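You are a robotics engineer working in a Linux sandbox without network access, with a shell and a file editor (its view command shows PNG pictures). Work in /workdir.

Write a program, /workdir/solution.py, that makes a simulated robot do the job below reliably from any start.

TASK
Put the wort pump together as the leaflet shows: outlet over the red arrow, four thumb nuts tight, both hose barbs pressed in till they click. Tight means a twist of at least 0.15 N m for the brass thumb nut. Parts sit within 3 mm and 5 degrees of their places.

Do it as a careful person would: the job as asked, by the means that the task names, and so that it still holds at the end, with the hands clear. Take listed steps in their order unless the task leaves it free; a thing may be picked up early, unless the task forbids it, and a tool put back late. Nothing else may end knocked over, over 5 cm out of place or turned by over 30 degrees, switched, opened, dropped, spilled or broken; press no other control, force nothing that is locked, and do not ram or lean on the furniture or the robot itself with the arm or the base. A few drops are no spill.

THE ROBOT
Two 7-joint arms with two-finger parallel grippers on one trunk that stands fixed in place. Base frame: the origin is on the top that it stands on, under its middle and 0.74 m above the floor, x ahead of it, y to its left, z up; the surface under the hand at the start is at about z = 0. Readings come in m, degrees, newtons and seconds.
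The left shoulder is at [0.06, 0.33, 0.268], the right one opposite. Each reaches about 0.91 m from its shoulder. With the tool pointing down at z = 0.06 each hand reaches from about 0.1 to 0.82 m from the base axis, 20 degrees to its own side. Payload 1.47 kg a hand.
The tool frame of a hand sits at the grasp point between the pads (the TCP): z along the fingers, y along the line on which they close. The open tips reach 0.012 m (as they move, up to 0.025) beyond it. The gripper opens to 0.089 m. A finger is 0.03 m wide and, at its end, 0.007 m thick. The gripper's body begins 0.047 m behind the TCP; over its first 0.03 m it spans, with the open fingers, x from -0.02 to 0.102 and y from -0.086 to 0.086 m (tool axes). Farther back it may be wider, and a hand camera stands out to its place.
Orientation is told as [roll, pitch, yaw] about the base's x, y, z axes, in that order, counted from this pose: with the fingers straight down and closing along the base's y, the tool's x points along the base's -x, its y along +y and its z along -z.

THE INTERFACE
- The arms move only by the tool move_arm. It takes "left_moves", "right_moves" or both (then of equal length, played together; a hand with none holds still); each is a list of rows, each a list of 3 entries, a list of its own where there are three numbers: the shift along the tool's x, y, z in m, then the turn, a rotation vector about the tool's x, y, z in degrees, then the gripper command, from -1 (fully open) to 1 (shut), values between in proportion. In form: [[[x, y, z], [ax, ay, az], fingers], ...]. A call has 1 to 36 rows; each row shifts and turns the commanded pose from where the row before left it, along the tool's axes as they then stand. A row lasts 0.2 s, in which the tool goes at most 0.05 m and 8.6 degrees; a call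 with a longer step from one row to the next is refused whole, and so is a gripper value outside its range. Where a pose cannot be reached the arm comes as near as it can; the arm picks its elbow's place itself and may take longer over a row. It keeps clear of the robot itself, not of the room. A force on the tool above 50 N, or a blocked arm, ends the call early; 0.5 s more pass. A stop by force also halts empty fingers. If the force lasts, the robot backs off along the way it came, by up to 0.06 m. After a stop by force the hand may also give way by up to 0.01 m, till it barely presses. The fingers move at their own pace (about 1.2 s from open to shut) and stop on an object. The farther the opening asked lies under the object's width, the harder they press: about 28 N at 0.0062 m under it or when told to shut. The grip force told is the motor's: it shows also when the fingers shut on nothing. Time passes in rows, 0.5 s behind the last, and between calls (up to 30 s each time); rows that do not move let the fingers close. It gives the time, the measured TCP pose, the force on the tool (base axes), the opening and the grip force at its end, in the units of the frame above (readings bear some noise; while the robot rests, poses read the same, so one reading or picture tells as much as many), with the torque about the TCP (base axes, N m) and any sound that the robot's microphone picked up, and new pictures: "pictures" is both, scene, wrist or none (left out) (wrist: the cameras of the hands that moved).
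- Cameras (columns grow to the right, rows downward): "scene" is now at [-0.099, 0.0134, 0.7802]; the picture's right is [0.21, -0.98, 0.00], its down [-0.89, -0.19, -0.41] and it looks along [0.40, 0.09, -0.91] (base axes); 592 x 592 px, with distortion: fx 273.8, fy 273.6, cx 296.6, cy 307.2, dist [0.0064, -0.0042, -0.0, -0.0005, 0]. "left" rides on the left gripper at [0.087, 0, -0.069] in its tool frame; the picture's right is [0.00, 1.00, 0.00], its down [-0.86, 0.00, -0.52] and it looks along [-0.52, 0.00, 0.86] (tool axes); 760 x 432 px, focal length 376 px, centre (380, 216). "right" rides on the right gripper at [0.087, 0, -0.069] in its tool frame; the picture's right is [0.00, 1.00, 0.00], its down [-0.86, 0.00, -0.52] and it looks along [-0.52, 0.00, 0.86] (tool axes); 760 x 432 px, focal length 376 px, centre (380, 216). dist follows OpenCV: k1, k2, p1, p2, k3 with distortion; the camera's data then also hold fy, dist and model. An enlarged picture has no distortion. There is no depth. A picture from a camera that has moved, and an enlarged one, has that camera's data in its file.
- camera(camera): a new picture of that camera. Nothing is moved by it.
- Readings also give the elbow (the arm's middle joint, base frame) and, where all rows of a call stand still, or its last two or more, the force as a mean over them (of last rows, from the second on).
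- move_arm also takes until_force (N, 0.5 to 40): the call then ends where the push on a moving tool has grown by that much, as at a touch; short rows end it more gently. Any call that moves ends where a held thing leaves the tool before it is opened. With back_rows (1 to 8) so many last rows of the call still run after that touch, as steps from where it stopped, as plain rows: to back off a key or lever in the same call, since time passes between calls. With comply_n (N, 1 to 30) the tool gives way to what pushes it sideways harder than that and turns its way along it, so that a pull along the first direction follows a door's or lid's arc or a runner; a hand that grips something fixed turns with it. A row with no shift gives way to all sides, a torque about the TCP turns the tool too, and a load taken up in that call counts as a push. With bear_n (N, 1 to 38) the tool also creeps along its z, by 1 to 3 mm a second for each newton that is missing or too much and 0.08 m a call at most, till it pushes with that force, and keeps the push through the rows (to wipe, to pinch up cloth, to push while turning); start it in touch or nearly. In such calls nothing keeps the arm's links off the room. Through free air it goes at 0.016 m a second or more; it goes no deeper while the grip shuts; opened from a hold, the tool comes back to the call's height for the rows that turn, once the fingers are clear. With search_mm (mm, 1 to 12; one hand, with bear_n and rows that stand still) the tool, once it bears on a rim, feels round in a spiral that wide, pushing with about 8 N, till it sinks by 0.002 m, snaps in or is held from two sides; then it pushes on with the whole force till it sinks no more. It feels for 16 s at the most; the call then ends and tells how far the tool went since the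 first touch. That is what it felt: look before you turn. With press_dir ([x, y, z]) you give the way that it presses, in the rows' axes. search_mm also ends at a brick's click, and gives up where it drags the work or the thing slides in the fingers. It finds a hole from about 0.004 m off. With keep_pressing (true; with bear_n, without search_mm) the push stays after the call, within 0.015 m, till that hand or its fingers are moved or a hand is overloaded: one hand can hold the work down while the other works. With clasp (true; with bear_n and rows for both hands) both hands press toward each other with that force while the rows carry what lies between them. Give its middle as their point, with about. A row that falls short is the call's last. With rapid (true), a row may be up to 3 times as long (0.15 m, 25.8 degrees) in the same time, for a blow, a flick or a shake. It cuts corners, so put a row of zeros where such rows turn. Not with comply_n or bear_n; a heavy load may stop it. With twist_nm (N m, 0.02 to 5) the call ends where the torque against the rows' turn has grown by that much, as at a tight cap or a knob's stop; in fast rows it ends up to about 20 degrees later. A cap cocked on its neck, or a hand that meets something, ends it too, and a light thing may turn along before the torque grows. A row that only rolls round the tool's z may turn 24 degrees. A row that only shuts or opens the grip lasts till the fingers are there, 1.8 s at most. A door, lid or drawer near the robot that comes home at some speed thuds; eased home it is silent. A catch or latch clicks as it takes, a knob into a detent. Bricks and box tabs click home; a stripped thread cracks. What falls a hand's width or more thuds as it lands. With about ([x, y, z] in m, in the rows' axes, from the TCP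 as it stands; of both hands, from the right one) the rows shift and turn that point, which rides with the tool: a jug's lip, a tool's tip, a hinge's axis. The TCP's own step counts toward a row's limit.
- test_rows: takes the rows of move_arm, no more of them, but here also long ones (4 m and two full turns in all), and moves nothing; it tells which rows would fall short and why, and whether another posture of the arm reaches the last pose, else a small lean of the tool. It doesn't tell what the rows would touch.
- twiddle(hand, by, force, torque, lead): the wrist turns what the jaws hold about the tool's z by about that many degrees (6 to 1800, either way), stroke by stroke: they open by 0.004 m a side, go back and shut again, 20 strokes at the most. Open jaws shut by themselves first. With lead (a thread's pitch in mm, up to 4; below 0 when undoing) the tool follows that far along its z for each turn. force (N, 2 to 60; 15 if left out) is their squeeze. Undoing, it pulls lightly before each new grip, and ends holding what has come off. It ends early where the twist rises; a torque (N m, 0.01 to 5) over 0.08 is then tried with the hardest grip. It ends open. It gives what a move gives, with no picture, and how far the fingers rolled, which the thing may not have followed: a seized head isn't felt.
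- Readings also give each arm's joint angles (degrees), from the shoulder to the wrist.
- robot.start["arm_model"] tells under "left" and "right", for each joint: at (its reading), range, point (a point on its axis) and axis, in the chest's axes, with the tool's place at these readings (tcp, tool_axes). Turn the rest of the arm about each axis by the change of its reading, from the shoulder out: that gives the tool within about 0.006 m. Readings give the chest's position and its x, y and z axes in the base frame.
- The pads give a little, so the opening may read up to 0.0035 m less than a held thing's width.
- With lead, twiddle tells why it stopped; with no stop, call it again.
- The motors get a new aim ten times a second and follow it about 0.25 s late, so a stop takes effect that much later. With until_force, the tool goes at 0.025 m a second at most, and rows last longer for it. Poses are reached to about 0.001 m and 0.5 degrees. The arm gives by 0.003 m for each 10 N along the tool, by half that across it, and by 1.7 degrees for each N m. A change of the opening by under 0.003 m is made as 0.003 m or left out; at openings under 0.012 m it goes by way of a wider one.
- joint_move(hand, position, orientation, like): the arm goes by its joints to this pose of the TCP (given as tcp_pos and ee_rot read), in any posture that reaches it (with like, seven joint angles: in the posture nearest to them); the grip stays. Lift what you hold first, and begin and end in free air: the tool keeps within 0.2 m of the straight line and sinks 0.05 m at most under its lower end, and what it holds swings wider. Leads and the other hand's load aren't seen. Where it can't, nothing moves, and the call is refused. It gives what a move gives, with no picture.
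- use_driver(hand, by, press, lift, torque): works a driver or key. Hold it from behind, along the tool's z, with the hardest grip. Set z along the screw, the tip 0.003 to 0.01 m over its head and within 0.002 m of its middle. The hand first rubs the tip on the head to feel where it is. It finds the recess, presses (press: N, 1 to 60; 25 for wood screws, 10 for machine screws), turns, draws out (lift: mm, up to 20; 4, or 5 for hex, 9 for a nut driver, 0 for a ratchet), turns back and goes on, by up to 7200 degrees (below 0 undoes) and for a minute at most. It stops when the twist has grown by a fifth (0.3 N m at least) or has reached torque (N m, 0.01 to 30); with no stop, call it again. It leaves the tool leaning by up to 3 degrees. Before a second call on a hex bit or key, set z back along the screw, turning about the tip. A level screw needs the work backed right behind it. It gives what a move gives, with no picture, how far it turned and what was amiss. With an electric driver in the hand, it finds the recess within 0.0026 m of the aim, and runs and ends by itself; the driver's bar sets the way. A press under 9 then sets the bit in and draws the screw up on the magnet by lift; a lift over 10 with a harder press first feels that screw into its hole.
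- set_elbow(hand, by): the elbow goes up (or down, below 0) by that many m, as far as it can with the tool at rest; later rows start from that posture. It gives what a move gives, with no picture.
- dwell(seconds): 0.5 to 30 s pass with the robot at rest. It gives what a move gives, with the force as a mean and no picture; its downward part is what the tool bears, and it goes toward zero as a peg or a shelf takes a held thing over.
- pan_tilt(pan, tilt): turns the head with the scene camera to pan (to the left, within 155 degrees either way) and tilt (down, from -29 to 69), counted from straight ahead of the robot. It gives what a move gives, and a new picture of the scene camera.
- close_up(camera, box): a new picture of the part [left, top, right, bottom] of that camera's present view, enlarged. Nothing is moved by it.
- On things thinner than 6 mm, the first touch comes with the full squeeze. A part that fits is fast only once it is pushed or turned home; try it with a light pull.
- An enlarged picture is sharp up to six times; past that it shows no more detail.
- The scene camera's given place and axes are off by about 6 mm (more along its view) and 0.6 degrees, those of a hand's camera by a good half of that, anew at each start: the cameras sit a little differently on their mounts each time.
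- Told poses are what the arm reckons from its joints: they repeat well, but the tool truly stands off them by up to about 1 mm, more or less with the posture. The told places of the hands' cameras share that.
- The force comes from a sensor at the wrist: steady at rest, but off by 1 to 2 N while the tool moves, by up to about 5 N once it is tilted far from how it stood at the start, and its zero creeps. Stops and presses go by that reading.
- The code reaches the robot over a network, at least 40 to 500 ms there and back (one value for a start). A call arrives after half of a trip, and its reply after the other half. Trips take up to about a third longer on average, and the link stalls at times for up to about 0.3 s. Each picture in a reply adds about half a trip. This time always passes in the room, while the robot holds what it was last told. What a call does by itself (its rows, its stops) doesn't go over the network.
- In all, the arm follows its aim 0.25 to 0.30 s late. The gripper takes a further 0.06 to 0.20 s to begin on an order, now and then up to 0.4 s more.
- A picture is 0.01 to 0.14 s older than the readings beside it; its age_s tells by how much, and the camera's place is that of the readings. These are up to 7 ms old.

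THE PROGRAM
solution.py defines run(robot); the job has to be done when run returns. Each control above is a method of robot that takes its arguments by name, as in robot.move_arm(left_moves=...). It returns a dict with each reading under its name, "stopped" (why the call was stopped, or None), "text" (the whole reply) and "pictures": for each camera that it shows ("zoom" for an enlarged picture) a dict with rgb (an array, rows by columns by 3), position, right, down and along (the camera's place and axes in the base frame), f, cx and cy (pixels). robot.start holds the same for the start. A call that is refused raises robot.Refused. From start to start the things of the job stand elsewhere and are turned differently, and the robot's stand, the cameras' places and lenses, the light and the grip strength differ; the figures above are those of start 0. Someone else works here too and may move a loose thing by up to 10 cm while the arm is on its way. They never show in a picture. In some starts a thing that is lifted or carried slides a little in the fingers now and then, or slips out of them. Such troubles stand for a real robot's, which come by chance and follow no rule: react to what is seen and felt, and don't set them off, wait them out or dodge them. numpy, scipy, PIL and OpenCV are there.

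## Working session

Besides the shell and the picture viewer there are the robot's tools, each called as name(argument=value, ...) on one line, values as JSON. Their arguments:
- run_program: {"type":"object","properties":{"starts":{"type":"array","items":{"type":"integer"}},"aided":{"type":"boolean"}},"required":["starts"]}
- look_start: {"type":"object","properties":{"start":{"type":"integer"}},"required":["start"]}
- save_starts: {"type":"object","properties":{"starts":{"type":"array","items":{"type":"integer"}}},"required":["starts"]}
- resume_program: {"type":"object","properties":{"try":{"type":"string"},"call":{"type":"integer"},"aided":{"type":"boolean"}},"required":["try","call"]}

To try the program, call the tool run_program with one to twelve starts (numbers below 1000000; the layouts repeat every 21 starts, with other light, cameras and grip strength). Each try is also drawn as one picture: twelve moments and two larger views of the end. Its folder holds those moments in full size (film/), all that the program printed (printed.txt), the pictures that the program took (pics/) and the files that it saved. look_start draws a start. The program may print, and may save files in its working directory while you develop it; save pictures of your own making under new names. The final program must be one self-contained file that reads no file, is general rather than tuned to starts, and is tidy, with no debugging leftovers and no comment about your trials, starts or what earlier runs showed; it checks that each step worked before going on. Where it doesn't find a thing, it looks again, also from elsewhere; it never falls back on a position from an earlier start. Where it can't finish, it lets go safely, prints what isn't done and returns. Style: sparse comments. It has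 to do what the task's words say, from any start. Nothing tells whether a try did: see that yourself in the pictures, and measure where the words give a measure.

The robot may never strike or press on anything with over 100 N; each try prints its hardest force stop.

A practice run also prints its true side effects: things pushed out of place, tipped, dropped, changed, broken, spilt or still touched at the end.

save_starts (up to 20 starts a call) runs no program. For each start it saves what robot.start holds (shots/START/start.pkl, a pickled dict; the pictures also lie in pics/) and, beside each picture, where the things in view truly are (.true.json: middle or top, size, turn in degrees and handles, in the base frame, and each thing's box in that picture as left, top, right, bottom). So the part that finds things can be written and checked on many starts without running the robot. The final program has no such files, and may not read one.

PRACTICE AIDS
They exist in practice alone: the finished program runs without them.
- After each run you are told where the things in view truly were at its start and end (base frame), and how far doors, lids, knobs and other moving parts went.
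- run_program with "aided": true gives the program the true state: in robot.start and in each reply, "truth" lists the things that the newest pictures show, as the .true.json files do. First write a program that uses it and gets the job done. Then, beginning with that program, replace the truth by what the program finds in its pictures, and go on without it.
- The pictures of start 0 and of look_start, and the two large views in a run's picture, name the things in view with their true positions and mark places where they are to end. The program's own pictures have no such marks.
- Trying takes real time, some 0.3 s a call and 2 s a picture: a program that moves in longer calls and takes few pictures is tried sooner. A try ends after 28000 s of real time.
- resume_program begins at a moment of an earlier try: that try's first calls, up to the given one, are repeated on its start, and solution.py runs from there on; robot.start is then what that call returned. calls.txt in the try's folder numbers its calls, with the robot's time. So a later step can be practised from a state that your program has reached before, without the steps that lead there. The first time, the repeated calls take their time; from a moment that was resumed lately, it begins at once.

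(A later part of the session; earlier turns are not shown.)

```bash
cd /workdir; cat src/90_job.py exp/dev.py exp/e7.py build.py o.sh exp/lib.py
```

```text
# ---------------------------------------------------------------- the job

@dataclass
class Step:
    """A part, its seat on the motor, and the heights above that where it meets its guide and where it comes to rest."""
    kind: str
    seat_mm: tuple
    entry: float
    proud: float = 0.0
    part: Part = None
    delivered: bool = False
    turned: float = 0.0

    @property
    def rest(self):
        return frame(p=np.array(self.seat_mm) / 1000 + self.proud * UP)


def leaflet_steps():
    return [Step("housing", (0, 0, 66), 0.043), Step("shaft", (0, 0, 69), 0.012), Step("washer", (0, 0, 78), 0.039),
            Step("impeller", (0, 0, 83), 0.034), Step("washer", (0, 0, 106), 0.011), Step("seal", (0, 0, 106), 0.006),
            *(Step("sleeve", (x, y, 94), 0.037) for x, y in STUDS_MM), Step("cover", (0, 0, 112), 0.019),
            *(Step("nut", (x, y, 120), 0.011, 0.006) for x, y in STUDS_MM),
            Step("blue barb", (0, 0, 128), 0.012, 0.0015), Step("red barb", (62, 0, 104), 0.012, 0.0015)]


TRIES = 8
NUT_PITCH, NUT_TWIST = 0.001, 0.245
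BARB_PUSHES = (24, 33)


class Job(Handler):
    def __init__(self, robot):
        super().__init__(robot)
        self.steps = leaflet_steps()

    def persist(self, action, *arguments):
        """Try an action till it works, choosing the arms' ways more freely each time."""
        for tried in range(1, TRIES + 1):
            self.variety = 0.05 * (tried - 1)
            try:
                if self.stale and self.parts:
                    self.resurvey()
                return action(*arguments)
            except Exception as why:
                dbg("SETBACK", why, "" if isinstance(why, Setback) else _tb.format_exc())
                if tried == TRIES:
                    raise
                print(f"Trying again: {why}.")

    def prepare(self):
        self.persist(self.survey)
        hands = sorted(self.hands, key=lambda hand: abs(np.linalg.norm(hand.arm.base - self.motor.T[:3, 3]) - 0.42))
        self.persist(self.calibrate, hands[0])

    def do(self, step):
        self.persist(self.mount, step)
        if step.proud:
            self.persist(self.tighten if step.kind == "nut" else self.press_home, step)

    # ---- bringing a part to its seat

    def mount(self, step):
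        if not step.delivered:
            hand = self.fetch(step.kind, step.rest)
            self.insert(hand, step)
            self.let_go(hand, self.motor.T @ step.rest)
            step.delivered = hand
        self.confirm(step.delivered, step)

    def fetch(self, kind, seat):
        """Get a part of this kind into a hand that can seat it."""
        for hand in [hand for hand in self.hands if hand.load]:
            self.check_load(hand)
            if hand.hold.failures < 2 and self.ways_to_seat(hand, kind, hand.hold, seat):
                return hand
            self.put_aside(hand)
        for _ in range(4):
            self.search(kind)
            self.hint, known = None, {}
            parts = self.loose(kind)[:COUNTS[kind] - sum(part.kind == kind for part in self.fitted)]
            parts = [part for part in parts if part.T[2, 3] > 0.06] or parts
            plans = [(way, part, None) for part in parts for way in [self.direct_plan(part, seat, known)] if way]
            for part in parts:
                plan = None if plans else self.relay_plan(part, seat, known)
                plans += [(plan[0], part, plan[1])] if plan else []
            if not plans:
                self.inspect(parts[0].middle, parts[0].middle[None])
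                raise Setback(f"no way to take the {kind}")
            way, part, layover = max(plans, key=lambda plan: plan[0].merit)
            dbg("plan", kind, part.middle.round(3), way.hand.name, "lean", round(way.hold.lean), "merit", round(way.merit, 2), layover is not None)
            if not way.hand.calibrated:
                self.calibrate(way.hand)
                continue
            self.take(part, way)
            if layover is None:
                return way.hand
            self.set_down(way.hand, [layover])
        raise Setback(f"the {kind} could not be brought to the pump")

    def hover(self, hand, step):
        """Bring the held part over its seat, and measure how it is held."""
        for _ in range(3):
            ways = self.ways_to_seat(hand, step.kind, hand.hold, step.rest)
            if not ways:
                break
            self.travel(hand, ways[0].postures[0], ways[0].postures[1:])
            self.check_load(hand)
            if not self.measure_load(hand):
                return ways[0]
        hand.hold.failures += 1
        raise Setback(f"no way to seat the {step.kind} as it is held")

    def insert(self, hand, step):
        way, entry = self.hover(hand, step), step.entry - step.proud
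        high = hand.aim
        try:
            if not self.pump_in_view(hand):
                self.glide(hand, shifted(way.tool, (entry + 0.012 - way.drop) * UP), 0.005)
            if self.pump_in_view(hand):
                self.sight_pump(hand)
            place = self.motor.T @ step.rest
            if step.kind in ("washer", "impeller"):
                place = self.over_shaft(hand, place)
            tool = nearest_turn(step.kind, place, hand.hold, self.pose(hand))
            self.glide(hand, shifted(tool, (entry + 0.004) * UP), 0.005)
            self.lower(hand, tool, way.drop)
        except Setback:
            hand.hold.failures += not self.stale
            self.withdraw(hand, high[2, 3])
            raise

    def over_shaft(self, hand, place):
        """The place, moved to lie right under the tip of the shaft."""
        shaft = next(part for part in self.fitted if part.kind == "shaft")
        view = self.look(hand, apply(shaft.T, (0, 0, 0.04)), 0.04)
        view = view.behind(s for part in self.fitted if part is not shaft for s in part.solids())
        view = view.behind(Part(hand.load.kind, self.pose(hand) @ hand.hold.T).solids(0.001))
        match, T = align(view, shaft.shape, shaft.T, 0.003)
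        share, T = fit(view, shaft.shape, T, (0.002, 0.002, 0, 0, 0, 0), reach=0.0008)
        dbg("shaft", round(match, 2), round(share, 2), ((T - shaft.T)[:3, 3] * 1000).round(2))
        keep(view, shaft.shape, T, "shaft")
        return shifted(place, (T - shaft.T)[:3, 3] * (share > 0.4))

    def lower(self, hand, tool, drop):
        """Bring the part down to within drop of its seat, feeling for the way wherever it catches."""
        caught = self.line(hand, shifted(tool, (drop or -0.002) * UP), step=0.003, until_force=6)["stopped"]
        for searches in range(5):
            self.check_load(hand)
            left = self.pose(hand)[2, 3] - tool[2, 3] - drop
            dbg("lowered", hand.load.kind, ((self.pose(hand) - tool)[:3, 3] * 1000).round(1), "drop", drop, bool(caught))
            if left < (0.0012 if caught and drop and not searches else 0.0026):
                return
            if searches < 4:
                self.line(hand, bear_n=6 if "barb" in hand.load.kind else 9, search_mm=3, press_dir=(-tool[2, :3]).tolist())
        raise Setback(f"the {hand.load.kind} does not go down to its seat")

    def withdraw(self, hand, height):
        """Lift the part off the pump again; where it sticks, leave it there to be taken anew."""
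        goal = shifted(hand.aim, (height - hand.aim[2, 3]) * UP)
        if self.line(hand, goal, step=0.005, until_force=12)["stopped"] and hand.load:
            self.check_load(hand)
            self.parts.append(self.let_go(hand, self.pose(hand) @ hand.hold.T))

    def confirm(self, hand, step):
        """Make sure by a picture that the part is on its seat."""
        if step.part is None:
            step.part = Part(step.kind, self.motor.T @ step.rest)
            step.part.seat = step.rest
            self.parts.append(step.part)
        part = step.part
        for tried in range(2):
            if tried or not self.pump_in_view(hand):
                merits, postures, _ = self.viewpoints(hand, part.middle, 0.17, (10,))
                self.travel(hand, postures[np.argmax(merits)])
            view = self.look(hand, apply(self.motor.T, (0, 0, 0.11)), 0.14)
            self.move_motor(self.match_pump(view, self.doubt))
            view = view.behind(s for other in self.parts if other is not part for s in other.solids())
            heights = np.arange(0, step.entry + 0.004, 0.002)
            matches = [align(view, part.shape, shifted(part.T, z * UP), 0)[0] for z in heights]
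            dbg("confirm", step.kind, np.round(matches, 2).tolist())
            keep(view, part.shape, part.T, "confirm")
            if matches[0] > 0.3 and np.argmax(matches) < 2:
                return

    # ---- fastening

    def approach(self, way, opening):
        """Go above the way's end, and give that end as the hand reckons it from there."""
        hand, before = way.hand, self.motor.T
        self.line(hand, opening=opening)
        self.travel(hand, way.postures[0], way.postures[1:])
        self.sight_pump(hand)
        return frame(way.tool[:3, :3], apply(self.motor.T @ inverse(before), way.tool[:3, 3]))

    def seated(self, step):
        step.proud = 0.0
        step.part.seat = step.rest
        self.move_motor(self.motor.T)

    def tighten(self, step):
        way, span = self.screwing_plan(step.part)
        hand = way.hand
        dbg("screw", hand.name, span, round(way.merit, 2), way.postures[1].round(), way.postures[-1].round())
        if not hand.calibrated:
            self.calibrate(hand)
        tool = self.approach(way, NUT_OPEN)
        try:
            self.line(hand, shifted(tool, 0.025 * UP))
            self.glide(hand, tool, 0.004)
            self.screw(hand, step, span)
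        finally:
            self.line(hand, opening=NUT_OPEN)
            self.rise(hand)
        self.seated(step)

    def roll(self, hand, by, pace, **options):
        """Turn the held nut, following its thread."""
        count, lead = int(np.ceil(by / pace)), 1.3 * NUT_PITCH / 360
        rows = [[[0, 0, lead * by / count], [0, 0, by / count], 1]] * count
        return self.play(hand, rows, hand.aim @ frame(yawed(by), (0, 0, lead * by)), **options)

    def can_roll(self, hand, by):
        rows = [[[0, 0, 0], [0, 0, 24], grip_for(hand.opening)]] * int(by // 24)
        return "fall short" not in self.call("test_rows", **{hand.name + "_moves": rows})["text"]

    def regrip(self, hand, home, rolled):
        """Open, roll back to the start of the stroke, and shut again."""
        back, count = (inverse(hand.aim) @ home)[:3, 3], int(abs(rolled) // 24.01) + 1
        still, opened = [0, 0, 0], grip_for(NUT_OPEN)
        rows = [[(yawed(rolled * i / count) @ back / count).tolist(), [0, 0, -rolled / count], opened]
                for i in range(count)]
        self.play(hand, [[still, still, opened], *rows, [still, still, 1]], home)

    def screw(self, hand, step, span):
        """Turn the nut stroke by stroke: fast till it is nearly down, slowly till it is snug, then bit by bit."""
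        while span > 48 and not self.can_roll(hand, span):
            span -= 48
        home, thread = hand.aim, 360 * step.proud / NUT_PITCH
        rolled, snug, nudges, at_rest = 0.0, False, 0, [self.read(hand, "wrist_torque")[2]]
        self.line(hand, opening=0)
        while step.turned < thread + 800:
            if rolled > span - 6:
                self.regrip(hand, home, rolled)
                rolled = 0.0
                at_rest.append(self.read(hand, "wrist_torque")[2])
            if not self.holds(hand, GRIPS["nut"][0]):
                raise Setback("the jaws did not close on the nut")
            free = thread - 100 - step.turned
            if snug:
                self.roll(hand, 6, 6)
            else:
                by, pace = (min(span - rolled, free), 24) if free > 12 else (span - rolled, 8)
                snug = bool(self.roll(hand, by, pace, twist_nm=0.12)["stopped"])
            now = wrap(heading((inverse(home) @ hand.aim)[:3, 0]) - span / 2) + span / 2
            step.turned, rolled = step.turned + now - rolled, min(now, span)
            twist = self.read(hand, "wrist_torque")[2] - np.median(at_rest)
            dbg("stroke", round(step.turned), snug, self.read(hand, "wrist_force"), round(twist, 2))
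            if SHORT: return
            nudges = (nudges + 1) * snug
            if twist > NUT_TWIST and step.turned < thread - 500:
                raise Setback("the nut sticks before it is down")
            if twist > NUT_TWIST:
                return
            snug = snug and (nudges < 8 or twist > 0.08)
        raise Setback("the nut turns without getting tight")

    def press_home(self, step):
        way = self.pressing_plan(step.part)
        hand = way.hand
        if not hand.calibrated:
            self.calibrate(hand)
        tool = self.approach(way, 0)
        try:
            self.line(hand, shifted(tool, 0.012 * UP))
            if not self.line(hand, shifted(tool, -0.012 * UP), step=0.003, until_force=4)["stopped"]:
                raise Setback(f"the {step.kind} is not there to be pressed")
            for force in BARB_PUSHES:
                text = self.play(hand, [[[0, 0, 0], [0, 0, 0], 1]] * 6, hand.aim, bear_n=force)["text"]
                dbg("press", force, ((self.pose(hand) - tool)[:3, 3] * 1000).round(1), "snap" in text)
                if "snap" in text or "click" in text:
                    return self.seated(step)
        finally:
            self.rise(hand)
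            self.line(hand, opening=NUT_OPEN)
        raise Setback(f"the {step.kind} did not click")

    def stand_down(self):
        for hand in self.hands:
            if hand.load:
                self.put_aside(hand)
            self.park(hand)

import pickle as _pk, time as _tm, traceback as _tb
_LOG=[]; _OUT=open('out.txt','w'); _T0=_tm.time()
def dbg(*a): print(*a,file=_OUT,flush=True)
_call=Rig.call
CAP=2700
class Cap(BaseException): pass
def _logged(self,control,**kw):
    if _tm.time()-_T0>CAP: raise Cap()
    try: r=_call(self,control,**kw)
    except self.robot.Refused as e:
        dbg('   REFUSED',control,e); raise
    e=dict(control=control,kw=kw,text=r['text'],truth=r.get('truth'),state={k:v for k,v in self.state.items() if k not in('pictures','text','truth','arm_model')},mounts={h.name:h.mount.copy() for h in self.hands})
    if r.get('pictures'): e['pics']={k:{a:b for a,b in p.items() if a!='rgb'} for k,p in r['pictures'].items()}
    _LOG.append(e)
    h=kw.get('hand') or ('left' if 'left_moves' in kw else 'right' if 'right_moves' in kw else None); s=self.state
    extra=' / '.join(l for l in r['text'].split('\n') if not l.startswith(('left_','right_','chest','head pan','clock','stops so far')))
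    opts={k:v for k,v in kw.items() if not k.endswith('_moves') and k not in('hand','position','orientation','like')}
    if h and control!='test_rows': dbg(f'   {len(_LOG)} {control[:5]} {h[0]} t{s["clock"]} r{_tm.time()-_T0:.0f}',s[h+'_tcp_pos'],s[h+'_ee_rot'],'F',s[h+'_wrist_force'],'w',s[h+'_width'],s[h+'_finger_force'],opts or '',extra[:260])
    else: dbg(f'   {len(_LOG)} {control}',opts or '',extra[:200] if control=='test_rows' else '')
    return r
Rig.call=_logged
def _save(robot): _pk.dump(dict(log=_LOG,start={k:v for k,v in robot.start.items() if k!='pictures'}),open('log.pkl','wb')); dbg('real',round(_tm.time()-_T0),'cpu',round(_tm.process_time()))
import os as _os
_os.makedirs('ov',exist_ok=True)
def keep(view,shape,T,tag):
    im=view.rgb.copy()
    for u in view.outline(shape,T)[1]: im[int(round(u[1])),int(round(u[0]))]=(255,0,255)
    cv2.imwrite(f'ov/{len(_LOG):03d}_{tag}.jpg',im[...,::-1],[1,92])
    _LOG[-1].setdefault('fits',[]).append(dict(tag=tag,T=T.copy(),blockers=[(type(b).__name__,dict(b.__dict__)) for b in view.blockers]))
def tell():
    t=next((e['truth'] for e in _LOG[::-1] if e['truth']),[]); m=[x for x in t if x['name']=='pump motor']
    dbg('TRUTH',[(x['name'].split()[-1],x['centre'],x['foot_top_z'],x['yaw'],x['tilt']) for x in t if x['foot_top_z'][1]>0.06])
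def snapshot(g,i):
    def enc(p): return dict(kind=p.kind,T=p.T,score=p.score,seat=p.seat)
    d={k:v for k,v in g.__dict__.items() if k not in('robot','state','hands','parts','motor','board','room','steps')}
    d['parts']=[enc(p) for p in g.parts]; d['room']=[dict(s.__dict__) for s in g.room]; d['step']=i
    d['hands']=[{k:v for k,v in h.__dict__.items() if k not in('arm','load','hold')} for h in g.hands]
    d['start']={k:_START[k] for k in('arm_model','chest position')}
    _pk.dump(d,open(f'state_{i:02d}_call{len(_LOG)+_BASE}.pkl','wb'))
_BASE=0; _START=None
def restore(robot,cls,blob):
    global _BASE,_START
    import base64,zlib
    d,_BASE=_pk.loads(zlib.decompress(base64.b64decode(blob))); _START=d.pop('start')
    g=cls.__new__(cls); g.robot,g.state=robot,robot.start; g.hands=[]
    for hd in d.pop('hands'):
        h=Hand.__new__(Hand); h.__dict__.update(hd); h.arm=Arm(_START['arm_model'][h.name],np.array(_START['chest position'])); h.load=h.hold=None; g.hands.append(h)
    g.parts=[]
    for e in d.pop('parts'):
        p=Part(e['kind'],e['T']); p.score,p.seat=e['score'],e['seat']; g.parts.append(p)
    g.motor,g.board=[next(p for p in g.parts if p.kind==k) for k in('motor','board')]
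    g.room=[]
    for e in d.pop('room'): s=Solid.__new__(Solid); s.__dict__.update(e); g.room.append(s)
    g.steps=leaflet_steps(); g.variety,g.random,g.stale,g.doubt=0,np.random.default_rng(0),False,0.012
    i=d.pop('step'); g.__dict__.update(d); return g,i
SHORT=False; TRIES=5
_seated=Job.seated
Job.seated=lambda self,step: None if SHORT else _seated(self,step)
def run(robot):
    global _START,SHORT
    i=-1
    try:
        if STATE: g,first=restore(robot,Job,STATE)
        else:
            _START=robot.start; g=Job(robot); g.prepare(); first=0
            dbg([(p.kind,p.middle.round(3).tolist(),round(p.score,2)) for p in g.parts])
        for i,s in list(enumerate(g.steps))[first:LAST]:
            SHORT=i in SHORTS
            snapshot(g,i); dbg('=== step',i,s.kind,'real',round(_tm.time()-_T0)); g.do(s); tell()
        snapshot(g,LAST); g.stand_down()
    except (Exception,Cap): dbg(_tb.format_exc()); print('ERR at',i)
    try: dbg('mounts',[(h.mount[:3,3]*1000).round(2) for h in g.hands])
    except Exception: pass
    _save(robot)
"""python build.py EXP LAST SHORTS [state.pkl] -> development solution.py"""
import sys,glob,pickle,zlib,base64,re
src=''.join(open(f).read() for f in sorted(glob.glob('/workdir/src/[1-9]*.py')))
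src=src.split('\ndef run(robot):')[0]
state=None
if len(sys.argv)>4:
    f=sys.argv[4]; call=int(re.search(r'call(\d+)',f).group(1)); state=base64.b64encode(zlib.compress(pickle.dumps((pickle.load(open(f,'rb')),call)))).decode(); print('resume at call',call)
out=src+open('/workdir/exp/dev.py').read()+f'\nLAST={sys.argv[2]}\nSHORTS={sys.argv[3]}\nSTATE={state!r}\n'+open(f'/workdir/exp/{sys.argv[1]}.py').read()
compile(out,'solution.py','exec'); open('/workdir/solution.py','w').write(out)
#!/bin/bash
# o.sh RUN [grep pattern]
sed 's/\(left\|right\) joints allow[^/]*//; s/the force on the tool changed by as much as was asked; the commanded pose now lies on the row.s line, as far along as the tool got/FORCE/' /workdir/runs/$1*/out.txt | python /workdir/tr.py | grep -E "${2:-.}" | cut -c1-${3:-330}
import pickle,time,sys,glob,json,os
sys.path.insert(0,'/workdir')
from mont import mont
from PIL import Image
for _f in sorted(glob.glob('/workdir/src/[1-9]*.py')): exec(compile(open(_f).read(),_f,'exec'))
NAME={'pump motor':'motor','pump housing':'housing','thrust washer':'washer','impeller':'impeller','housing seal':'seal','pump cover':'cover','stud sleeve':'sleeve','brass thumb nut':'nut','blue hose barb':'blue barb','red hose barb':'red barb','ceramic shaft':'shaft'}
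def load(run):
    L=pickle.load(open(f'/workdir/runs/{run}/log.pkl','rb'))
    for i,e in enumerate(L['log']):
        for k,p in e.get('pics',{}).items():
            p['file']=None
    files=sorted(f for f in glob.glob(f'/workdir/runs/{run}/pics/*.png') if not os.path.basename(f).startswith('000'))
    pics=[p for e in L['log'] for p in e.get('pics',{}).values()]
    assert len(pics)==len(files),(len(pics),len(files))
    for p,f in zip(pics,files): p['file']=f
    return L
def pic(e):
    p=dict(list(e['pics'].values())[0]); p['rgb']=np.array(Image.open(p['file']).convert('RGB')); return p
def view_of(e,mount=True):
    h=e['kw'].get('camera'); return View(pic(e),e['mounts'][h] if mount and h in HANDS else np.eye(4))
def truth_frame(t):
    k=NAME.get(t['name']); c=np.array(t['centre'],float); R=yawed(t['yaw'])
    if k is None: return None,None
    if 'barb' in k and t['tilt']>45: R=R@turn((0,1,0),90)
    o=c-R@(0.0145 if k=='housing' else 0,0,SHAPES[k].height/2)
    return k,frame(R,o)
def draw(im,v,shape,T,col=(255,0,255),blockers=(),s=1):
    for u in v.outline(shape,T)[1]:
        u=(u+0.5)*s-0.5
        if 0<=u[0]<im.shape[1]-1 and 0<=u[1]<im.shape[0]-1: im[int(round(u[1])),int(round(u[0]))]=col

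class FR:
    def __init__(s,st):
        s.start=dict(st); s.start.setdefault('pictures',{h:dict(f=376,rgb=np.zeros((432,760,3))) for h in HANDS})
```

```bash
cd /workdir; ls runs | tail -15; cat tr.py; ./o.sh 024_start109 '.' 210 | sed -n '/step 2/,$p' | head -60
```

```text
022_start116
022_start117
023_start112
024_start105
024_start106
024_start108
024_start109
024_start110
024_start111
024_start112
024_start113
024_start114
024_start115
024_start116
024_start117
import re,sys
for l in sys.stdin:
    if l.startswith('TRUTH'):
        t=eval(l[6:]); m=[x for x in t if x[0]=='motor']; c=m[0][1] if m else [0,0]
        l='TRUTH '+' '.join(f"{x[0]}({round((x[1][0]-c[0])*1000)},{round((x[1][1]-c[1])*1000)} z{round(x[2][0]*1000)} t{x[4]})" for x in t)+'\n'
    l=re.sub(r", 'press_dir': \[[^\]]*\]",'',l).replace('; the commanded pose is now the measured one','').replace('tool went since the first touch','went')
    sys.stdout.write(l)
=== step 2 washer real 287
plan washer [ 0.079 -0.15   0.038] right lean 12 merit 1.11 False
   71 joint r t135.9 r293 [0.0819, -0.1398, 0.1318] [0.2, -12.1, -105.1] F [0.5, 0.3, 0.0] w 0.0137 0.1  
   72 camera {'camera': 'right'} 
   73 move_ r t138.2 r298 [0.0819, -0.1399, 0.1317] [0.2, -12.2, -105.1] F [0.4, 0.3, -0.1] w 0.0315 0.0  
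   74 close_up {'camera': 'right', 'box': [274, 96, 490, 219]} 
measure washer 0.93 0.96 [ 0.0812 -0.1407  0.036 ] 0.0
   75 move_ r t139.8 r300 [0.0827, -0.1345, 0.1127] [0.0, -12.1, -105.0] F [0.7, -0.2, 0.4] w 0.0319 0.1  
   76 move_ r t141.8 r303 [0.0814, -0.14, 0.0823] [0.0, -12.1, -105.0] F [0.3, 0.4, -0.2] w 0.0315 0.1 {'until_force': 7} 
   77 move_ r t143.6 r304 [0.0814, -0.1401, 0.065] [-0.1, -12.0, -105.0] F [0.7, 0.4, 0.2] w 0.0315 0.0 {'until_force': 7} 
   78 move_ r t145.4 r309 [0.0817, -0.1388, 0.0667] [-0.1, -11.7, -105.0] F [0.1, 1.3, 4.7] w 0.0 21.6  
   79 move_ r t147.4 r312 [0.0817, -0.1388, 0.0667] [-0.1, -11.7, -105.0] F [0.7, -0.1, 0.3] w 0.0319 0.1  
   80 move_ r t148.9 r313 [0.0815, -0.1407, 0.083] [0.1, -12.0, -105.1] F [0.9, 0.1, -0.2] w 0.0319 0.2  
   81 move_ r t150.3 r315 [0.0839, -0.13, 0.1323] [0.1, -12.0, -105.1] F [0.8, 0.3, -0.2] w 0.0319 0.1  
SETBACK the jaws did not close on the washer 
plan washer [ 0.081 -0.141  0.039] right lean 12 merit 1.2 False
   82 joint r t152.7 r319 [0.0838, -0.1299, 0.1321] [0.1, -12.0, -105.1] F [0.9, 0.2, -0.2] w 0.0319 0.1  
   83 camera {'camera': 'right'} 
   84 move_ r t154.8 r325 [0.0838, -0.13, 0.1321] [0.1, -12.0, -105.1] F [0.9, 0.3, -0.2] w 0.0319 0.1  
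   85 close_up {'camera': 'right', 'box': [282, 118, 489, 235]} 
measure washer 0.94 0.96 [ 0.0818 -0.1417  0.036 ] 0.0
   86 move_ r t156.4 r328 [0.0839, -0.1351, 0.1124] [0.1, -12.2, -105.1] F [0.8, 0.2, -0.1] w 0.0319 0.0  
   87 move_ r t158.4 r330 [0.0822, -0.1411, 0.083] [0.1, -12.1, -105.1] F [0.9, 0.2, 0.2] w 0.0319 0.2 {'until_force': 7} 
   88 move_ r t160.2 r332 [0.0819, -0.1411, 0.0655] [0.1, -12.1, -105.1] F [0.9, 0.4, -0.2] w 0.0319 0.1 {'until_force': 7} 
   89 move_ r t161.9 r335 [0.0819, -0.1398, 0.0671] [0.0, -11.8, -105.1] F [-0.1, 1.0, 4.9] w 0.0 21.5  
   90 move_ r t163.9 r339 [0.0819, -0.1398, 0.0671] [0.0, -11.8, -105.1] F [1.0, 0.3, 0.2] w 0.0319 0.0  
   91 move_ r t165.3 r340 [0.0821, -0.141, 0.0831] [0.0, -11.8, -105.1] F [0.9, 0.1, 0.1] w 0.0319 0.0  
   92 move_ r t166.7 r342 [0.0846, -0.1309, 0.132] [0.0, -11.7, -105.1] F [0.8, 0.2, 0.1] w 0.0319 0.1  
SETBACK the jaws did not close on the washer 
plan washer [ 0.082 -0.142  0.039] right lean 12 merit 1.24 False
   93 joint r t169.2 r346 [0.0845, -0.1311, 0.1323] [0.0, -11.8, -105.1] F [0.7, 0.6, 0.2] w 0.0319 0.1  
   94 camera {'camera': 'right'} 
   95 move_ r t171.3 r351 [0.0845, -0.1311, 0.1323] [0.0, -11.8, -105.1] F [0.8, 0.6, 0.2] w 0.0319 0.0  
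   96 close_up {'camera': 'right', 'box': [279, 117, 486, 235]} 
measure washer 0.94 0.96 [ 0.0808 -0.1419  0.036 ] 0.0
   97 move_ r t172.9 r355 [0.0823, -0.1356, 0.1116] [0.1, -12.2, -105.0] F [0.8, 0.2, 0.3] w 0.0319 0.1  
   98 move_ r t174.9 r358 [0.0812, -0.1416, 0.0827] [0.1, -12.1, -105.1] F [0.7, 0.3, 0.1] w 0.0319 0.1 {'until_force': 7} 
   99 move_ r t176.8 r360 [0.081, -0.1418, 0.0649] [0.1, -12.1, -105.1] F [1.0, 0.2, 0.0] w 0.0319 0.1 {'until_force': 7} 
   100 move_ r t178.9 r365 [0.082, -0.1399, 0.0672] [0.2, -11.7, -105.1] F [1.2, 1.0, 1.0] w 0.0 22.9  / stopped in row 1 (right hand): the held thing left the tool
   101 move_ r t180.5 r368 [0.082, -0.14, 0.0672] [0.2, -11.8, -105.1] F [1.0, 0.5, -0.2] w 0.0319 0.0  
   102 move_ r t181.7 r370 [0.0809, -0.1413, 0.0833] [-0.1, -12.2, -105.1] F [1.0, 0.0, -0.3] w 0.0319 0.0  
   103 move_ r t183.2 r372 [0.0838, -0.131, 0.1324] [-0.1, -12.2, -105.1] F [0.8, 0.3, -0.1] w 0.0319 0.0  
SETBACK the jaws did not close on the washer 
plan washer [ 0.081 -0.142  0.039] right lean 12 merit 1.36 False
   104 joint r t186.3 r377 [0.0918, -0.183, 0.2771] [0.3, -12.0, -45.0] F [0.9, 0.0, -0.3] w 0.0319 0.1  
   105 joint r t188.0 r379 [0.0732, -0.134, 0.1318] [0.1, -12.3, -45.0] F [0.8, 0.2, 0.2] w 0.0319 0.1  
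   106 camera {'camera': 'right'} 
   107 move_ r t190.3 r383 [0.0732, -0.134, 0.1319] [0.1, -12.2, -45.0] F [0.9, 0.1, -0.1] w 0.0319 0.1  
   108 close_up {'camera': 'right', 'box': [277, 108, 488, 228]} 
measure washer 0.94 0.96 [ 0.0776 -0.139   0.036 ] 0.0
   109 move_ r t191.8 r386 [0.0722, -0.1339, 0.1124] [0.1, -12.2, -45.0] F [0.7, 0.0, -0.3] w 0.0319 0.0  
   110 move_ r t193.8 r388 [0.0767, -0.1389, 0.0827] [0.1, -12.2, -45.0] F [0.3, 0.7, -0.1] w 0.0319 0.2 {'until_force': 7} 
   111 move_ r t195.7 r391 [0.077, -0.1388, 0.065] [0.1, -12.2, -45.0] F [0.9, 0.0, -0.3] w 0.0319 0.0 {'until_force': 7} 
   112 move_ r t197.8 r394 [0.0766, -0.1372, 0.0668] [0.1, -11.7, -44.9] F [-0.1, 0.6, 0.3] w 0.0 22.9  / stopped in row 1 (right hand): the held thing left the tool
   113 move_ r t199.4 r396 [0.0766, -0.1373, 0.0667] [0.1, -11.7, -44.9] F [0.9, 0.2, -0.2] w 0.0319 0.0  
   114 move_ r t200.8 r398 [0.0769, -0.1389, 0.0829] [-0.1, -12.0, -44.9] F [0.8, 0.4, -0.4] w 0.0319 0.0  
   115 move_ r t202.3 r400 [0.0702, -0.1312, 0.1323] [-0.1, -12.0, -44.9] F [0.9, 0.2, -0.3] w 0.0319 0.1  
SETBACK the jaws did not close on the washer 
plan washer [ 0.078 -0.139  0.039] right lean 12 merit 1.49 False
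   116 joint r t204.7 r404 [0.1141, -0.1615, 0.1977] [-0.1, -11.8, -44.9] F [0.7, 0.0, 0.2] w 0.0319 0.1  
```

```bash
cd /workdir; cat mont.py; ls runs/024_start109/ov | tail -12; for s in 105 106 108 110 111 112 113 114 115 116 117; do echo == $s; ./o.sh 024_start$s '^(plan|SETBACK|===)' 110 | awk '/^plan/{p=$0} /^SETBACK/{print p " => " $0} ' | cut -c1-190; done
```

```text
import sys
from PIL import Image
def mont(files,out,cols=2,scale=1):
    ims=[Image.open(f) if isinstance(f,str) else Image.fromarray(f) for f in files]
    ims=[i.resize((int(i.width*scale),int(i.height*scale)),Image.LANCZOS) if scale!=1 else i for i in ims]
    w=max(i.width for i in ims);h=max(i.height for i in ims)
    W=Image.new('RGB',(w*cols,h*((len(ims)+cols-1)//cols)))
    for k,i in enumerate(ims): W.paste(i,(w*(k%cols),h*(k//cols)))
    W.save(out)
if __name__=='__main__': mont(sys.argv[4:],sys.argv[1],int(sys.argv[2]),float(sys.argv[3]))
046_pump.jpg
050_measure.jpg
060_load.jpg
062_load.jpg
063_pump.jpg
070_confirm.jpg
070_pump.jpg
074_measure.jpg
085_measure.jpg
096_measure.jpg
108_measure.jpg
120_measure.jpg
== 105
plan housing [0.42  0.215 0.025] right lean 0 merit 1.48 False => SETBACK the housing lies otherwise than it seemed 
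plan housing [0.428 0.219 0.025] right lean 0 merit 1.48 False => SETBACK the housing lies otherwise than it seemed 
plan washer [ 0.12  -0.105  0.039] left lean 0 merit 1.38 False => SETBACK the left arm stopped: stopped (left hand): the held thing left the tool 
plan washer [ 0.12  -0.105  0.039] left lean 0 merit 1.38 False => SETBACK the washer has left the left hand 
plan washer [ 0.081 -0.067  0.039] left lean 12 merit 1.4 False => SETBACK the jaws did not close on the washer 
plan washer [ 0.194 -0.067  0.039] right lean 0 merit 1.58 False => SETBACK the washer lies otherwise than it seemed 
plan washer [ 0.08  -0.067  0.039] left lean 12 merit 1.6 False => SETBACK the jaws did not close on the washer 
== 106
plan seal [ 0.175 -0.001  0.039] right lean 0 merit 1.43 False => SETBACK the jaws did not close on the seal 
plan sleeve [0.144 0.156 0.009] right lean 0 merit 1.42 False => SETBACK no free way for the right arm 
plan sleeve [0.144 0.156 0.009] right lean 0 merit 1.42 False => SETBACK no free way for the right arm 
plan nut [0.112 0.128 0.008] right lean 0 merit 1.52 False => SETBACK the nut has left the right hand 
plan nut [0.098 0.113 0.008] right lean 0 merit 1.59 False => SETBACK the right hand did not get where it should: stopped in row 14 (right hand): FORCE 
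plan nut [0.098 0.113 0.008] right lean 0 merit 1.59 False => SETBACK the jaws did not close on the nut 
plan nut [0.098 0.113 0.008] right lean 0 merit 1.59 False => SETBACK the jaws did not close on the nut 
plan nut [0.098 0.113 0.008] right lean 0 merit 1.59 False => SETBACK the right hand did not get where it should: stopped in row 6 (right hand): FORCE 
plan nut [0.098 0.113 0.008] right lean 0 merit 1.59 False => SETBACK the right hand did not get where it should: stopped in row 6 (right hand): FORCE 
plan nut [0.098 0.113 0.008] right lean 0 merit 1.59 False => SETBACK the right hand did not get where it should: stopped in row 6 (right hand): FORCE 
== 108
plan sleeve [ 0.163 -0.002  0.009] right lean 0 merit 1.45 False => SETBACK the jaws did not close on the sleeve 
plan sleeve [ 0.164 -0.003  0.009] right lean 0 merit 1.53 False => SETBACK the sleeve is no longer there 
plan sleeve [0.224 0.004 0.009] right lean 0 merit 1.52 False => SETBACK the right hand did not get where it should: stopped in row 5 (right hand): FORCE 
plan sleeve [0.224 0.004 0.009] right lean 0 merit 1.66 False => SETBACK the right hand did not get where it should: stopped in row 5 (right hand): FORCE 
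plan sleeve [0.224 0.004 0.009] right lean 0 merit 1.82 False => SETBACK the right hand did not get where it should: stopped in row 5 (right hand): FORCE 
== 110
plan shaft [ 0.434 -0.434  0.028] right lean 0 merit 1.44 False => SETBACK the shaft is no longer there 
plan sleeve [0.488 0.039 0.009] left lean 0 merit 1.4 False => SETBACK the sleeve is no longer there 
plan sleeve [0.42  0.156 0.009] left lean 0 merit 1.44 False => SETBACK the sleeve does not look as it should 
plan cover [0.459 0.323 0.014] left lean 0 merit 1.56 False => SETBACK the cover does not go down to its seat 
plan cover [0.459 0.323 0.014] left lean 0 merit 1.56 False => SETBACK the cover does not go down to its seat 
plan nut [ 0.391 -0.221  0.008] left lean 0 merit 1.57 False => SETBACK the nut is no longer there 
plan nut [ 0.391 -0.221  0.008] left lean 0 merit 1.66 False => SETBACK the nut is no longer there 
plan nut [ 0.391 -0.22   0.008] left lean 0 merit 1.61 False => SETBACK the nut is no longer there 
== 111
plan shaft [ 0.13  -0.177  0.028] left lean 0 merit 1.23 False => SETBACK the pump is not where it was 
plan shaft [ 0.13  -0.177  0.028] left lean 0 merit 1.23 False => SETBACK the pump is not where it was 
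plan shaft [ 0.13  -0.177  0.028] left lean 0 merit 1.23 False => SETBACK the pump is not where it was 
plan shaft [ 0.13  -0.177  0.028] left lean 0 merit 1.23 False => SETBACK the pump is not where it was 
plan shaft [ 0.13  -0.177  0.028] left lean 0 merit 1.23 False => SETBACK the pump is not where it was 
== 112
plan housing [0.442 0.212 0.025] right lean 0 merit 1.51 False => SETBACK the right arm stopped: stopped (right hand): the held thing left the tool 
plan housing [0.442 0.212 0.025] right lean 0 merit 1.51 False => SETBACK the housing has left the right hand 
plan impeller [0.548 0.256 0.011] left lean 0 merit 1.44 False => SETBACK the impeller has left the left hand 
plan impeller [0.548 0.256 0.011] left lean 0 merit 1.44 False => SETBACK the left arm stopped: stopped (left hand): the held thing left the tool 
plan washer [ 0.046 -0.102  0.039] left lean 12 merit 1.21 False => SETBACK the jaws did not close on the washer 
plan sleeve [0.233 0.347 0.009] right lean 12 merit 1.25 False => SETBACK unsupported operand type(s) for *: 'NoneType' and 'float' Traceback (most recent call last):
plan sleeve [0.233 0.347 0.009] right lean 12 merit 1.25 False => SETBACK unsupported operand type(s) for *: 'NoneType' and 'float' Traceback (most recent call last):
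plan sleeve [0.233 0.347 0.009] right lean 12 merit 1.25 False => SETBACK unsupported operand type(s) for *: 'NoneType' and 'float' Traceback (most recent call last):
plan sleeve [0.233 0.347 0.009] right lean 12 merit 1.25 False => SETBACK unsupported operand type(s) for *: 'NoneType' and 'float' Traceback (most recent call last):
plan sleeve [0.233 0.347 0.009] right lean 12 merit 1.25 False => SETBACK unsupported operand type(s) for *: 'NoneType' and 'float' Traceback (most recent call last):
== 113
plan housing [0.509 0.223 0.025] left lean 0 merit 1.42 False => SETBACK the pump is not where it was 
plan washer [ 0.082 -0.114  0.039] left lean 12 merit 1.26 False => SETBACK the jaws did not close on the washer 
plan washer [ 0.086 -0.115  0.039] left lean 12 merit 1.37 False => SETBACK the jaws did not close on the washer 
plan seal [ 0.178 -0.055  0.039] left lean 0 merit 1.43 False => SETBACK the jaws did not close on the seal 
plan seal [ 0.182 -0.056  0.039] left lean 0 merit 1.5 False => SETBACK the jaws did not close on the seal 
plan seal [ 0.18  -0.055  0.039] left lean 0 merit 1.58 False => SETBACK the left arm stopped: stopped (left hand): the held thing left the tool 
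plan seal [ 0.18  -0.055  0.039] left lean 0 merit 1.58 False => SETBACK the seal has left the left hand 
plan sleeve [0.641 0.404 0.009] left lean 0 merit 1.44 False => SETBACK the sleeve is no longer there 
plan nut [0.123 0.255 0.008] left lean 40 merit 0.95 False => SETBACK the left hand did not get where it should: None 
plan nut [0.125 0.254 0.008] left lean 40 merit 1.04 False => SETBACK the left hand did not get where it should: None 
plan nut [0.125 0.254 0.008] right lean 40 merit 1.1 False => SETBACK the right hand did not get where it should: None 
plan nut [0.124 0.255 0.008] right lean 55 merit 1.09 False => SETBACK the right hand did not get where it should: None 
plan nut [0.124 0.254 0.008] right lean 40 merit 1.27 False => SETBACK the right hand did not get where it should: None 
== 114
plan housing [ 0.456 -0.114  0.025] left lean 0 merit 1.46 False => SETBACK the housing lies otherwise than it seemed 
plan seal [ 0.375 -0.348  0.039] right lean 0 merit 1.42 False => SETBACK the seal has left the right hand 
plan sleeve [ 0.271 -0.256  0.009] left lean 0 merit 1.41 False => SETBACK unsupported operand type(s) for *: 'NoneType' and 'float' Traceback (most recent call last):
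plan sleeve [ 0.271 -0.256  0.009] left lean 0 merit 1.41 False => SETBACK unsupported operand type(s) for *: 'NoneType' and 'float' Traceback (most recent call last):
plan sleeve [ 0.271 -0.256  0.009] left lean 0 merit 1.41 False => SETBACK unsupported operand type(s) for *: 'NoneType' and 'float' Traceback (most recent call last):
plan sleeve [ 0.271 -0.256  0.009] left lean 0 merit 1.41 False => SETBACK unsupported operand type(s) for *: 'NoneType' and 'float' Traceback (most recent call last):
plan sleeve [ 0.271 -0.256  0.009] left lean 0 merit 1.41 False => SETBACK unsupported operand type(s) for *: 'NoneType' and 'float' Traceback (most recent call last):
== 115
plan housing [0.643 0.215 0.025] left lean 0 merit 1.5 False => SETBACK the left arm stopped: stopped (left hand): the held thing left the tool 
plan housing [0.643 0.215 0.025] left lean 0 merit 1.5 False => SETBACK the housing has left the left hand 
plan impeller [0.064 0.102 0.012] right lean 12 merit 1.23 False => SETBACK the jaws did not close on the impeller 
plan impeller [0.064 0.101 0.012] right lean 12 merit 1.35 False => SETBACK the impeller is no longer there 
plan washer [ 0.12  -0.176  0.039] left lean 12 merit 1.28 False => SETBACK the jaws did not close on the washer 
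plan washer [ 0.121 -0.175  0.039] left lean 12 merit 1.35 False => SETBACK the jaws did not close on the washer 
plan washer [ 0.12  -0.176  0.039] left lean 12 merit 1.44 False => SETBACK the jaws did not close on the washer 
plan washer [ 0.12  -0.177  0.039] left lean 12 merit 1.54 False => SETBACK the jaws did not close on the washer 
plan washer [ 0.119 -0.178  0.039] left lean 12 merit 1.62 False => SETBACK the jaws did not close on the washer 
== 116
plan washer [ 0.092 -0.176  0.039] left lean 12 merit 1.31 False => SETBACK the jaws did not close on the washer 
plan washer [ 0.092 -0.176  0.039] left lean 12 merit 1.37 False => SETBACK the jaws did not close on the washer 
plan washer [ 0.092 -0.179  0.039] left lean 12 merit 1.47 False => SETBACK the jaws did not close on the washer 
plan nut [ 0.176 -0.311  0.008] left lean 12 merit 1.11 False => SETBACK no way to take the blue barb 
plan nut [ 0.176 -0.311  0.008] left lean 12 merit 1.11 False => SETBACK no way to take the blue barb 
plan nut [ 0.176 -0.311  0.008] left lean 12 merit 1.11 False => SETBACK no way to take the blue barb 
plan nut [ 0.176 -0.311  0.008] left lean 12 merit 1.11 False => SETBACK no way to take the blue barb 
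plan nut [ 0.176 -0.311  0.008] left lean 12 merit 1.11 False => SETBACK no way to take the blue barb 
== 117
plan washer [ 0.086 -0.178  0.039] left lean 12 merit 1.31 False => SETBACK 'NoneType' object has no attribute 'failures' Traceback (most recent call last):
plan washer [ 0.086 -0.178  0.039] left lean 12 merit 1.31 False => SETBACK the left arm stopped: stopped (left hand): the held thing left the tool 
plan washer [ 0.046 -0.142  0.039] left lean 12 merit 1.39 False => SETBACK the left arm stopped: stopped (left hand): the held thing left the tool 
plan washer [ 0.046 -0.142  0.039] left lean 12 merit 1.39 False => SETBACK the washer has left the left hand 
plan washer [ 0.046 -0.142  0.039] left lean 12 merit 1.39 False => SETBACK no free way for the right arm 
```

```bash
cd /workdir; python mont.py /tmp/m.png 2 0.9 runs/024_start109/ov/074_measure.jpg runs/024_start109/ov/108_measure.jpg $(ls runs/024_start113/ov/*measure.jpg | sed -n '8,9p'); ./o.sh 024_start113 '.' 200 | sed -n '/step 5/,/step 6/p' | grep -E -B3 -A1 'w 0.0 |w 0.00|measure|SETB' | grep -v close_up | head -40
```

```text
   184 camera {'camera': 'left'} 
   185 move_ l t299.4 r533 [0.184, -0.031, 0.1324] [-0.2, 0.0, 164.9] F [-0.3, -0.3, 0.0] w 0.0185 0.1  
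measure seal 0.95 0.83 [ 0.1817 -0.0559  0.036 ] 0.0
   187 move_ l t301.0 r535 [0.1878, -0.0315, 0.1124] [-0.2, 0.0, 164.9] F [-0.3, -0.2, -0.1] w 0.0185 0.1  
   188 move_ l t303.1 r537 [0.1877, -0.032, 0.0818] [-0.2, 0.0, 164.9] F [-0.3, -0.2, 0.0] w 0.0185 0.1 {'until_force': 7} 
   189 move_ l t305.2 r538 [0.1877, -0.0325, 0.0647] [-0.2, 0.0, 164.9] F [-0.3, -0.2, 0.1] w 0.0185 0.1 {'until_force': 7} 
   190 move_ l t306.9 r541 [0.1881, -0.0328, 0.0662] [-0.1, 0.1, 164.9] F [-0.5, 0.2, 4.7] w 0.0 21.6  
   191 move_ l t308.9 r544 [0.188, -0.0326, 0.0662] [-0.2, 0.0, 164.9] F [-0.4, -0.1, 0.1] w 0.0189 0.0  
   192 move_ l t310.4 r545 [0.188, -0.032, 0.083] [-0.2, 0.0, 164.9] F [-0.4, -0.2, -0.1] w 0.0189 0.2  
   193 move_ l t311.9 r547 [0.1881, -0.032, 0.1328] [-0.1, 0.0, 164.9] F [-0.4, -0.2, -0.1] w 0.0189 0.2  
SETBACK the jaws did not close on the seal 
plan seal [ 0.182 -0.056  0.039] left lean 0 merit 1.5 False
--
   195 camera {'camera': 'left'} 
   196 move_ l t316.3 r553 [0.1878, -0.0798, 0.1327] [0.2, 0.0, -165.0] F [-0.3, 0.0, 0.0] w 0.0189 0.0  
measure seal 0.95 0.89 [ 0.1799 -0.0555  0.036 ] 0.0
   198 move_ l t318.0 r556 [0.1862, -0.0794, 0.1123] [-0.1, 0.0, -165.0] F [-0.2, 0.0, 0.2] w 0.0189 0.0  
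   199 move_ l t320.1 r558 [0.1862, -0.079, 0.0824] [0.0, 0.0, -165.0] F [-0.1, -0.7, 0.3] w 0.0189 0.1 {'until_force': 7} 
   200 move_ l t322.0 r559 [0.1862, -0.0794, 0.0645] [-0.1, 0.0, -165.0] F [0.0, -0.2, 0.3] w 0.0189 0.1 {'until_force': 7} 
   201 move_ l t323.7 r562 [0.1859, -0.0793, 0.0679] [-0.1, 0.0, -165.0] F [-1.7, 3.4, 7.1] w 0.0 21.5  
   202 move_ l t325.2 r564 [0.1861, -0.0794, 0.0643] [-0.1, -0.1, -165.0] F [-0.2, -0.2, -0.1] w 0.0189 0.1  
   203 move_ l t326.7 r565 [0.187, -0.0789, 0.0823] [0.0, -0.1, -165.0] F [-0.3, -0.3, 0.0] w 0.0189 0.1  
   204 move_ l t328.4 r567 [0.1864, -0.0797, 0.1331] [0.0, -0.1, -165.1] F [-0.3, -0.2, 0.1] w 0.0189 0.0  
SETBACK the jaws did not close on the seal 
plan seal [ 0.18  -0.055  0.039] left lean 0 merit 1.58 False
--
   206 camera {'camera': 'left'} 
   207 move_ l t333.4 r574 [0.2032, -0.0616, 0.1322] [-0.2, -0.1, -105.2] F [-0.3, -0.3, 0.1] w 0.0189 0.0  
measure seal 0.94 0.86 [ 0.181  -0.0559  0.036 ] 0.0
   209 move_ l t335.1 r577 [0.2047, -0.0626, 0.1122] [-0.2, -0.1, -105.2] F [0.0, -0.2, 0.0] w 0.0189 0.1  
   210 move_ l t337.2 r578 [0.2045, -0.0624, 0.0824] [-0.2, -0.1, -105.2] F [-0.2, -0.2, 0.0] w 0.0189 0.1 {'until_force': 7} 
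   211 move_ l t339.1 r580 [0.2046, -0.0625, 0.0636] [-0.2, -0.1, -105.2] F [-0.2, -0.3, 0.3] w 0.0189 0.2 {'until_force': 7} 
   212 move_ l t341.0 r583 [0.2047, -0.0625, 0.0648] [-0.1, -0.2, -105.2] F [-0.1, -0.2, 0.2] w 0.0075 27.9  
   213 move_ l t342.5 r585 [0.2044, -0.0619, 0.0827] [-0.2, -0.1, -105.2] F [-0.2, -0.3, 0.0] w 0.0075 28.0  
   214 move_ l t344.0 r588 [0.2046, -0.0622, 0.1327] [-0.2, -0.1, -105.2] F [-0.1, -0.3, -0.2] w 0.0075 27.8  
   215 joint l t345.7 r590 [0.3308, 0.0012, 0.2581] [-0.1, 0.0, -108.3] F [-0.3, -0.1, -0.1] w 0.0072 28.1  
   216 joint l t346.8 r592 [0.3318, 0.0024, 0.2579] [-0.1, 0.1, -108.1] F [1.0, 0.7, -0.3] w 0.0 22.6  stopped (left hand): the held thing left the tool
SETBACK the left arm stopped: stopped (left hand): the held thing left the tool 
SETBACK the seal has left the left hand 
   217 joint l t349.6 r595 [0.2622, 0.3295, 0.4557] [-0.1, 0.0, -60.0] F [-0.5, -0.2, -0.1] w 0.0 22.4  
```

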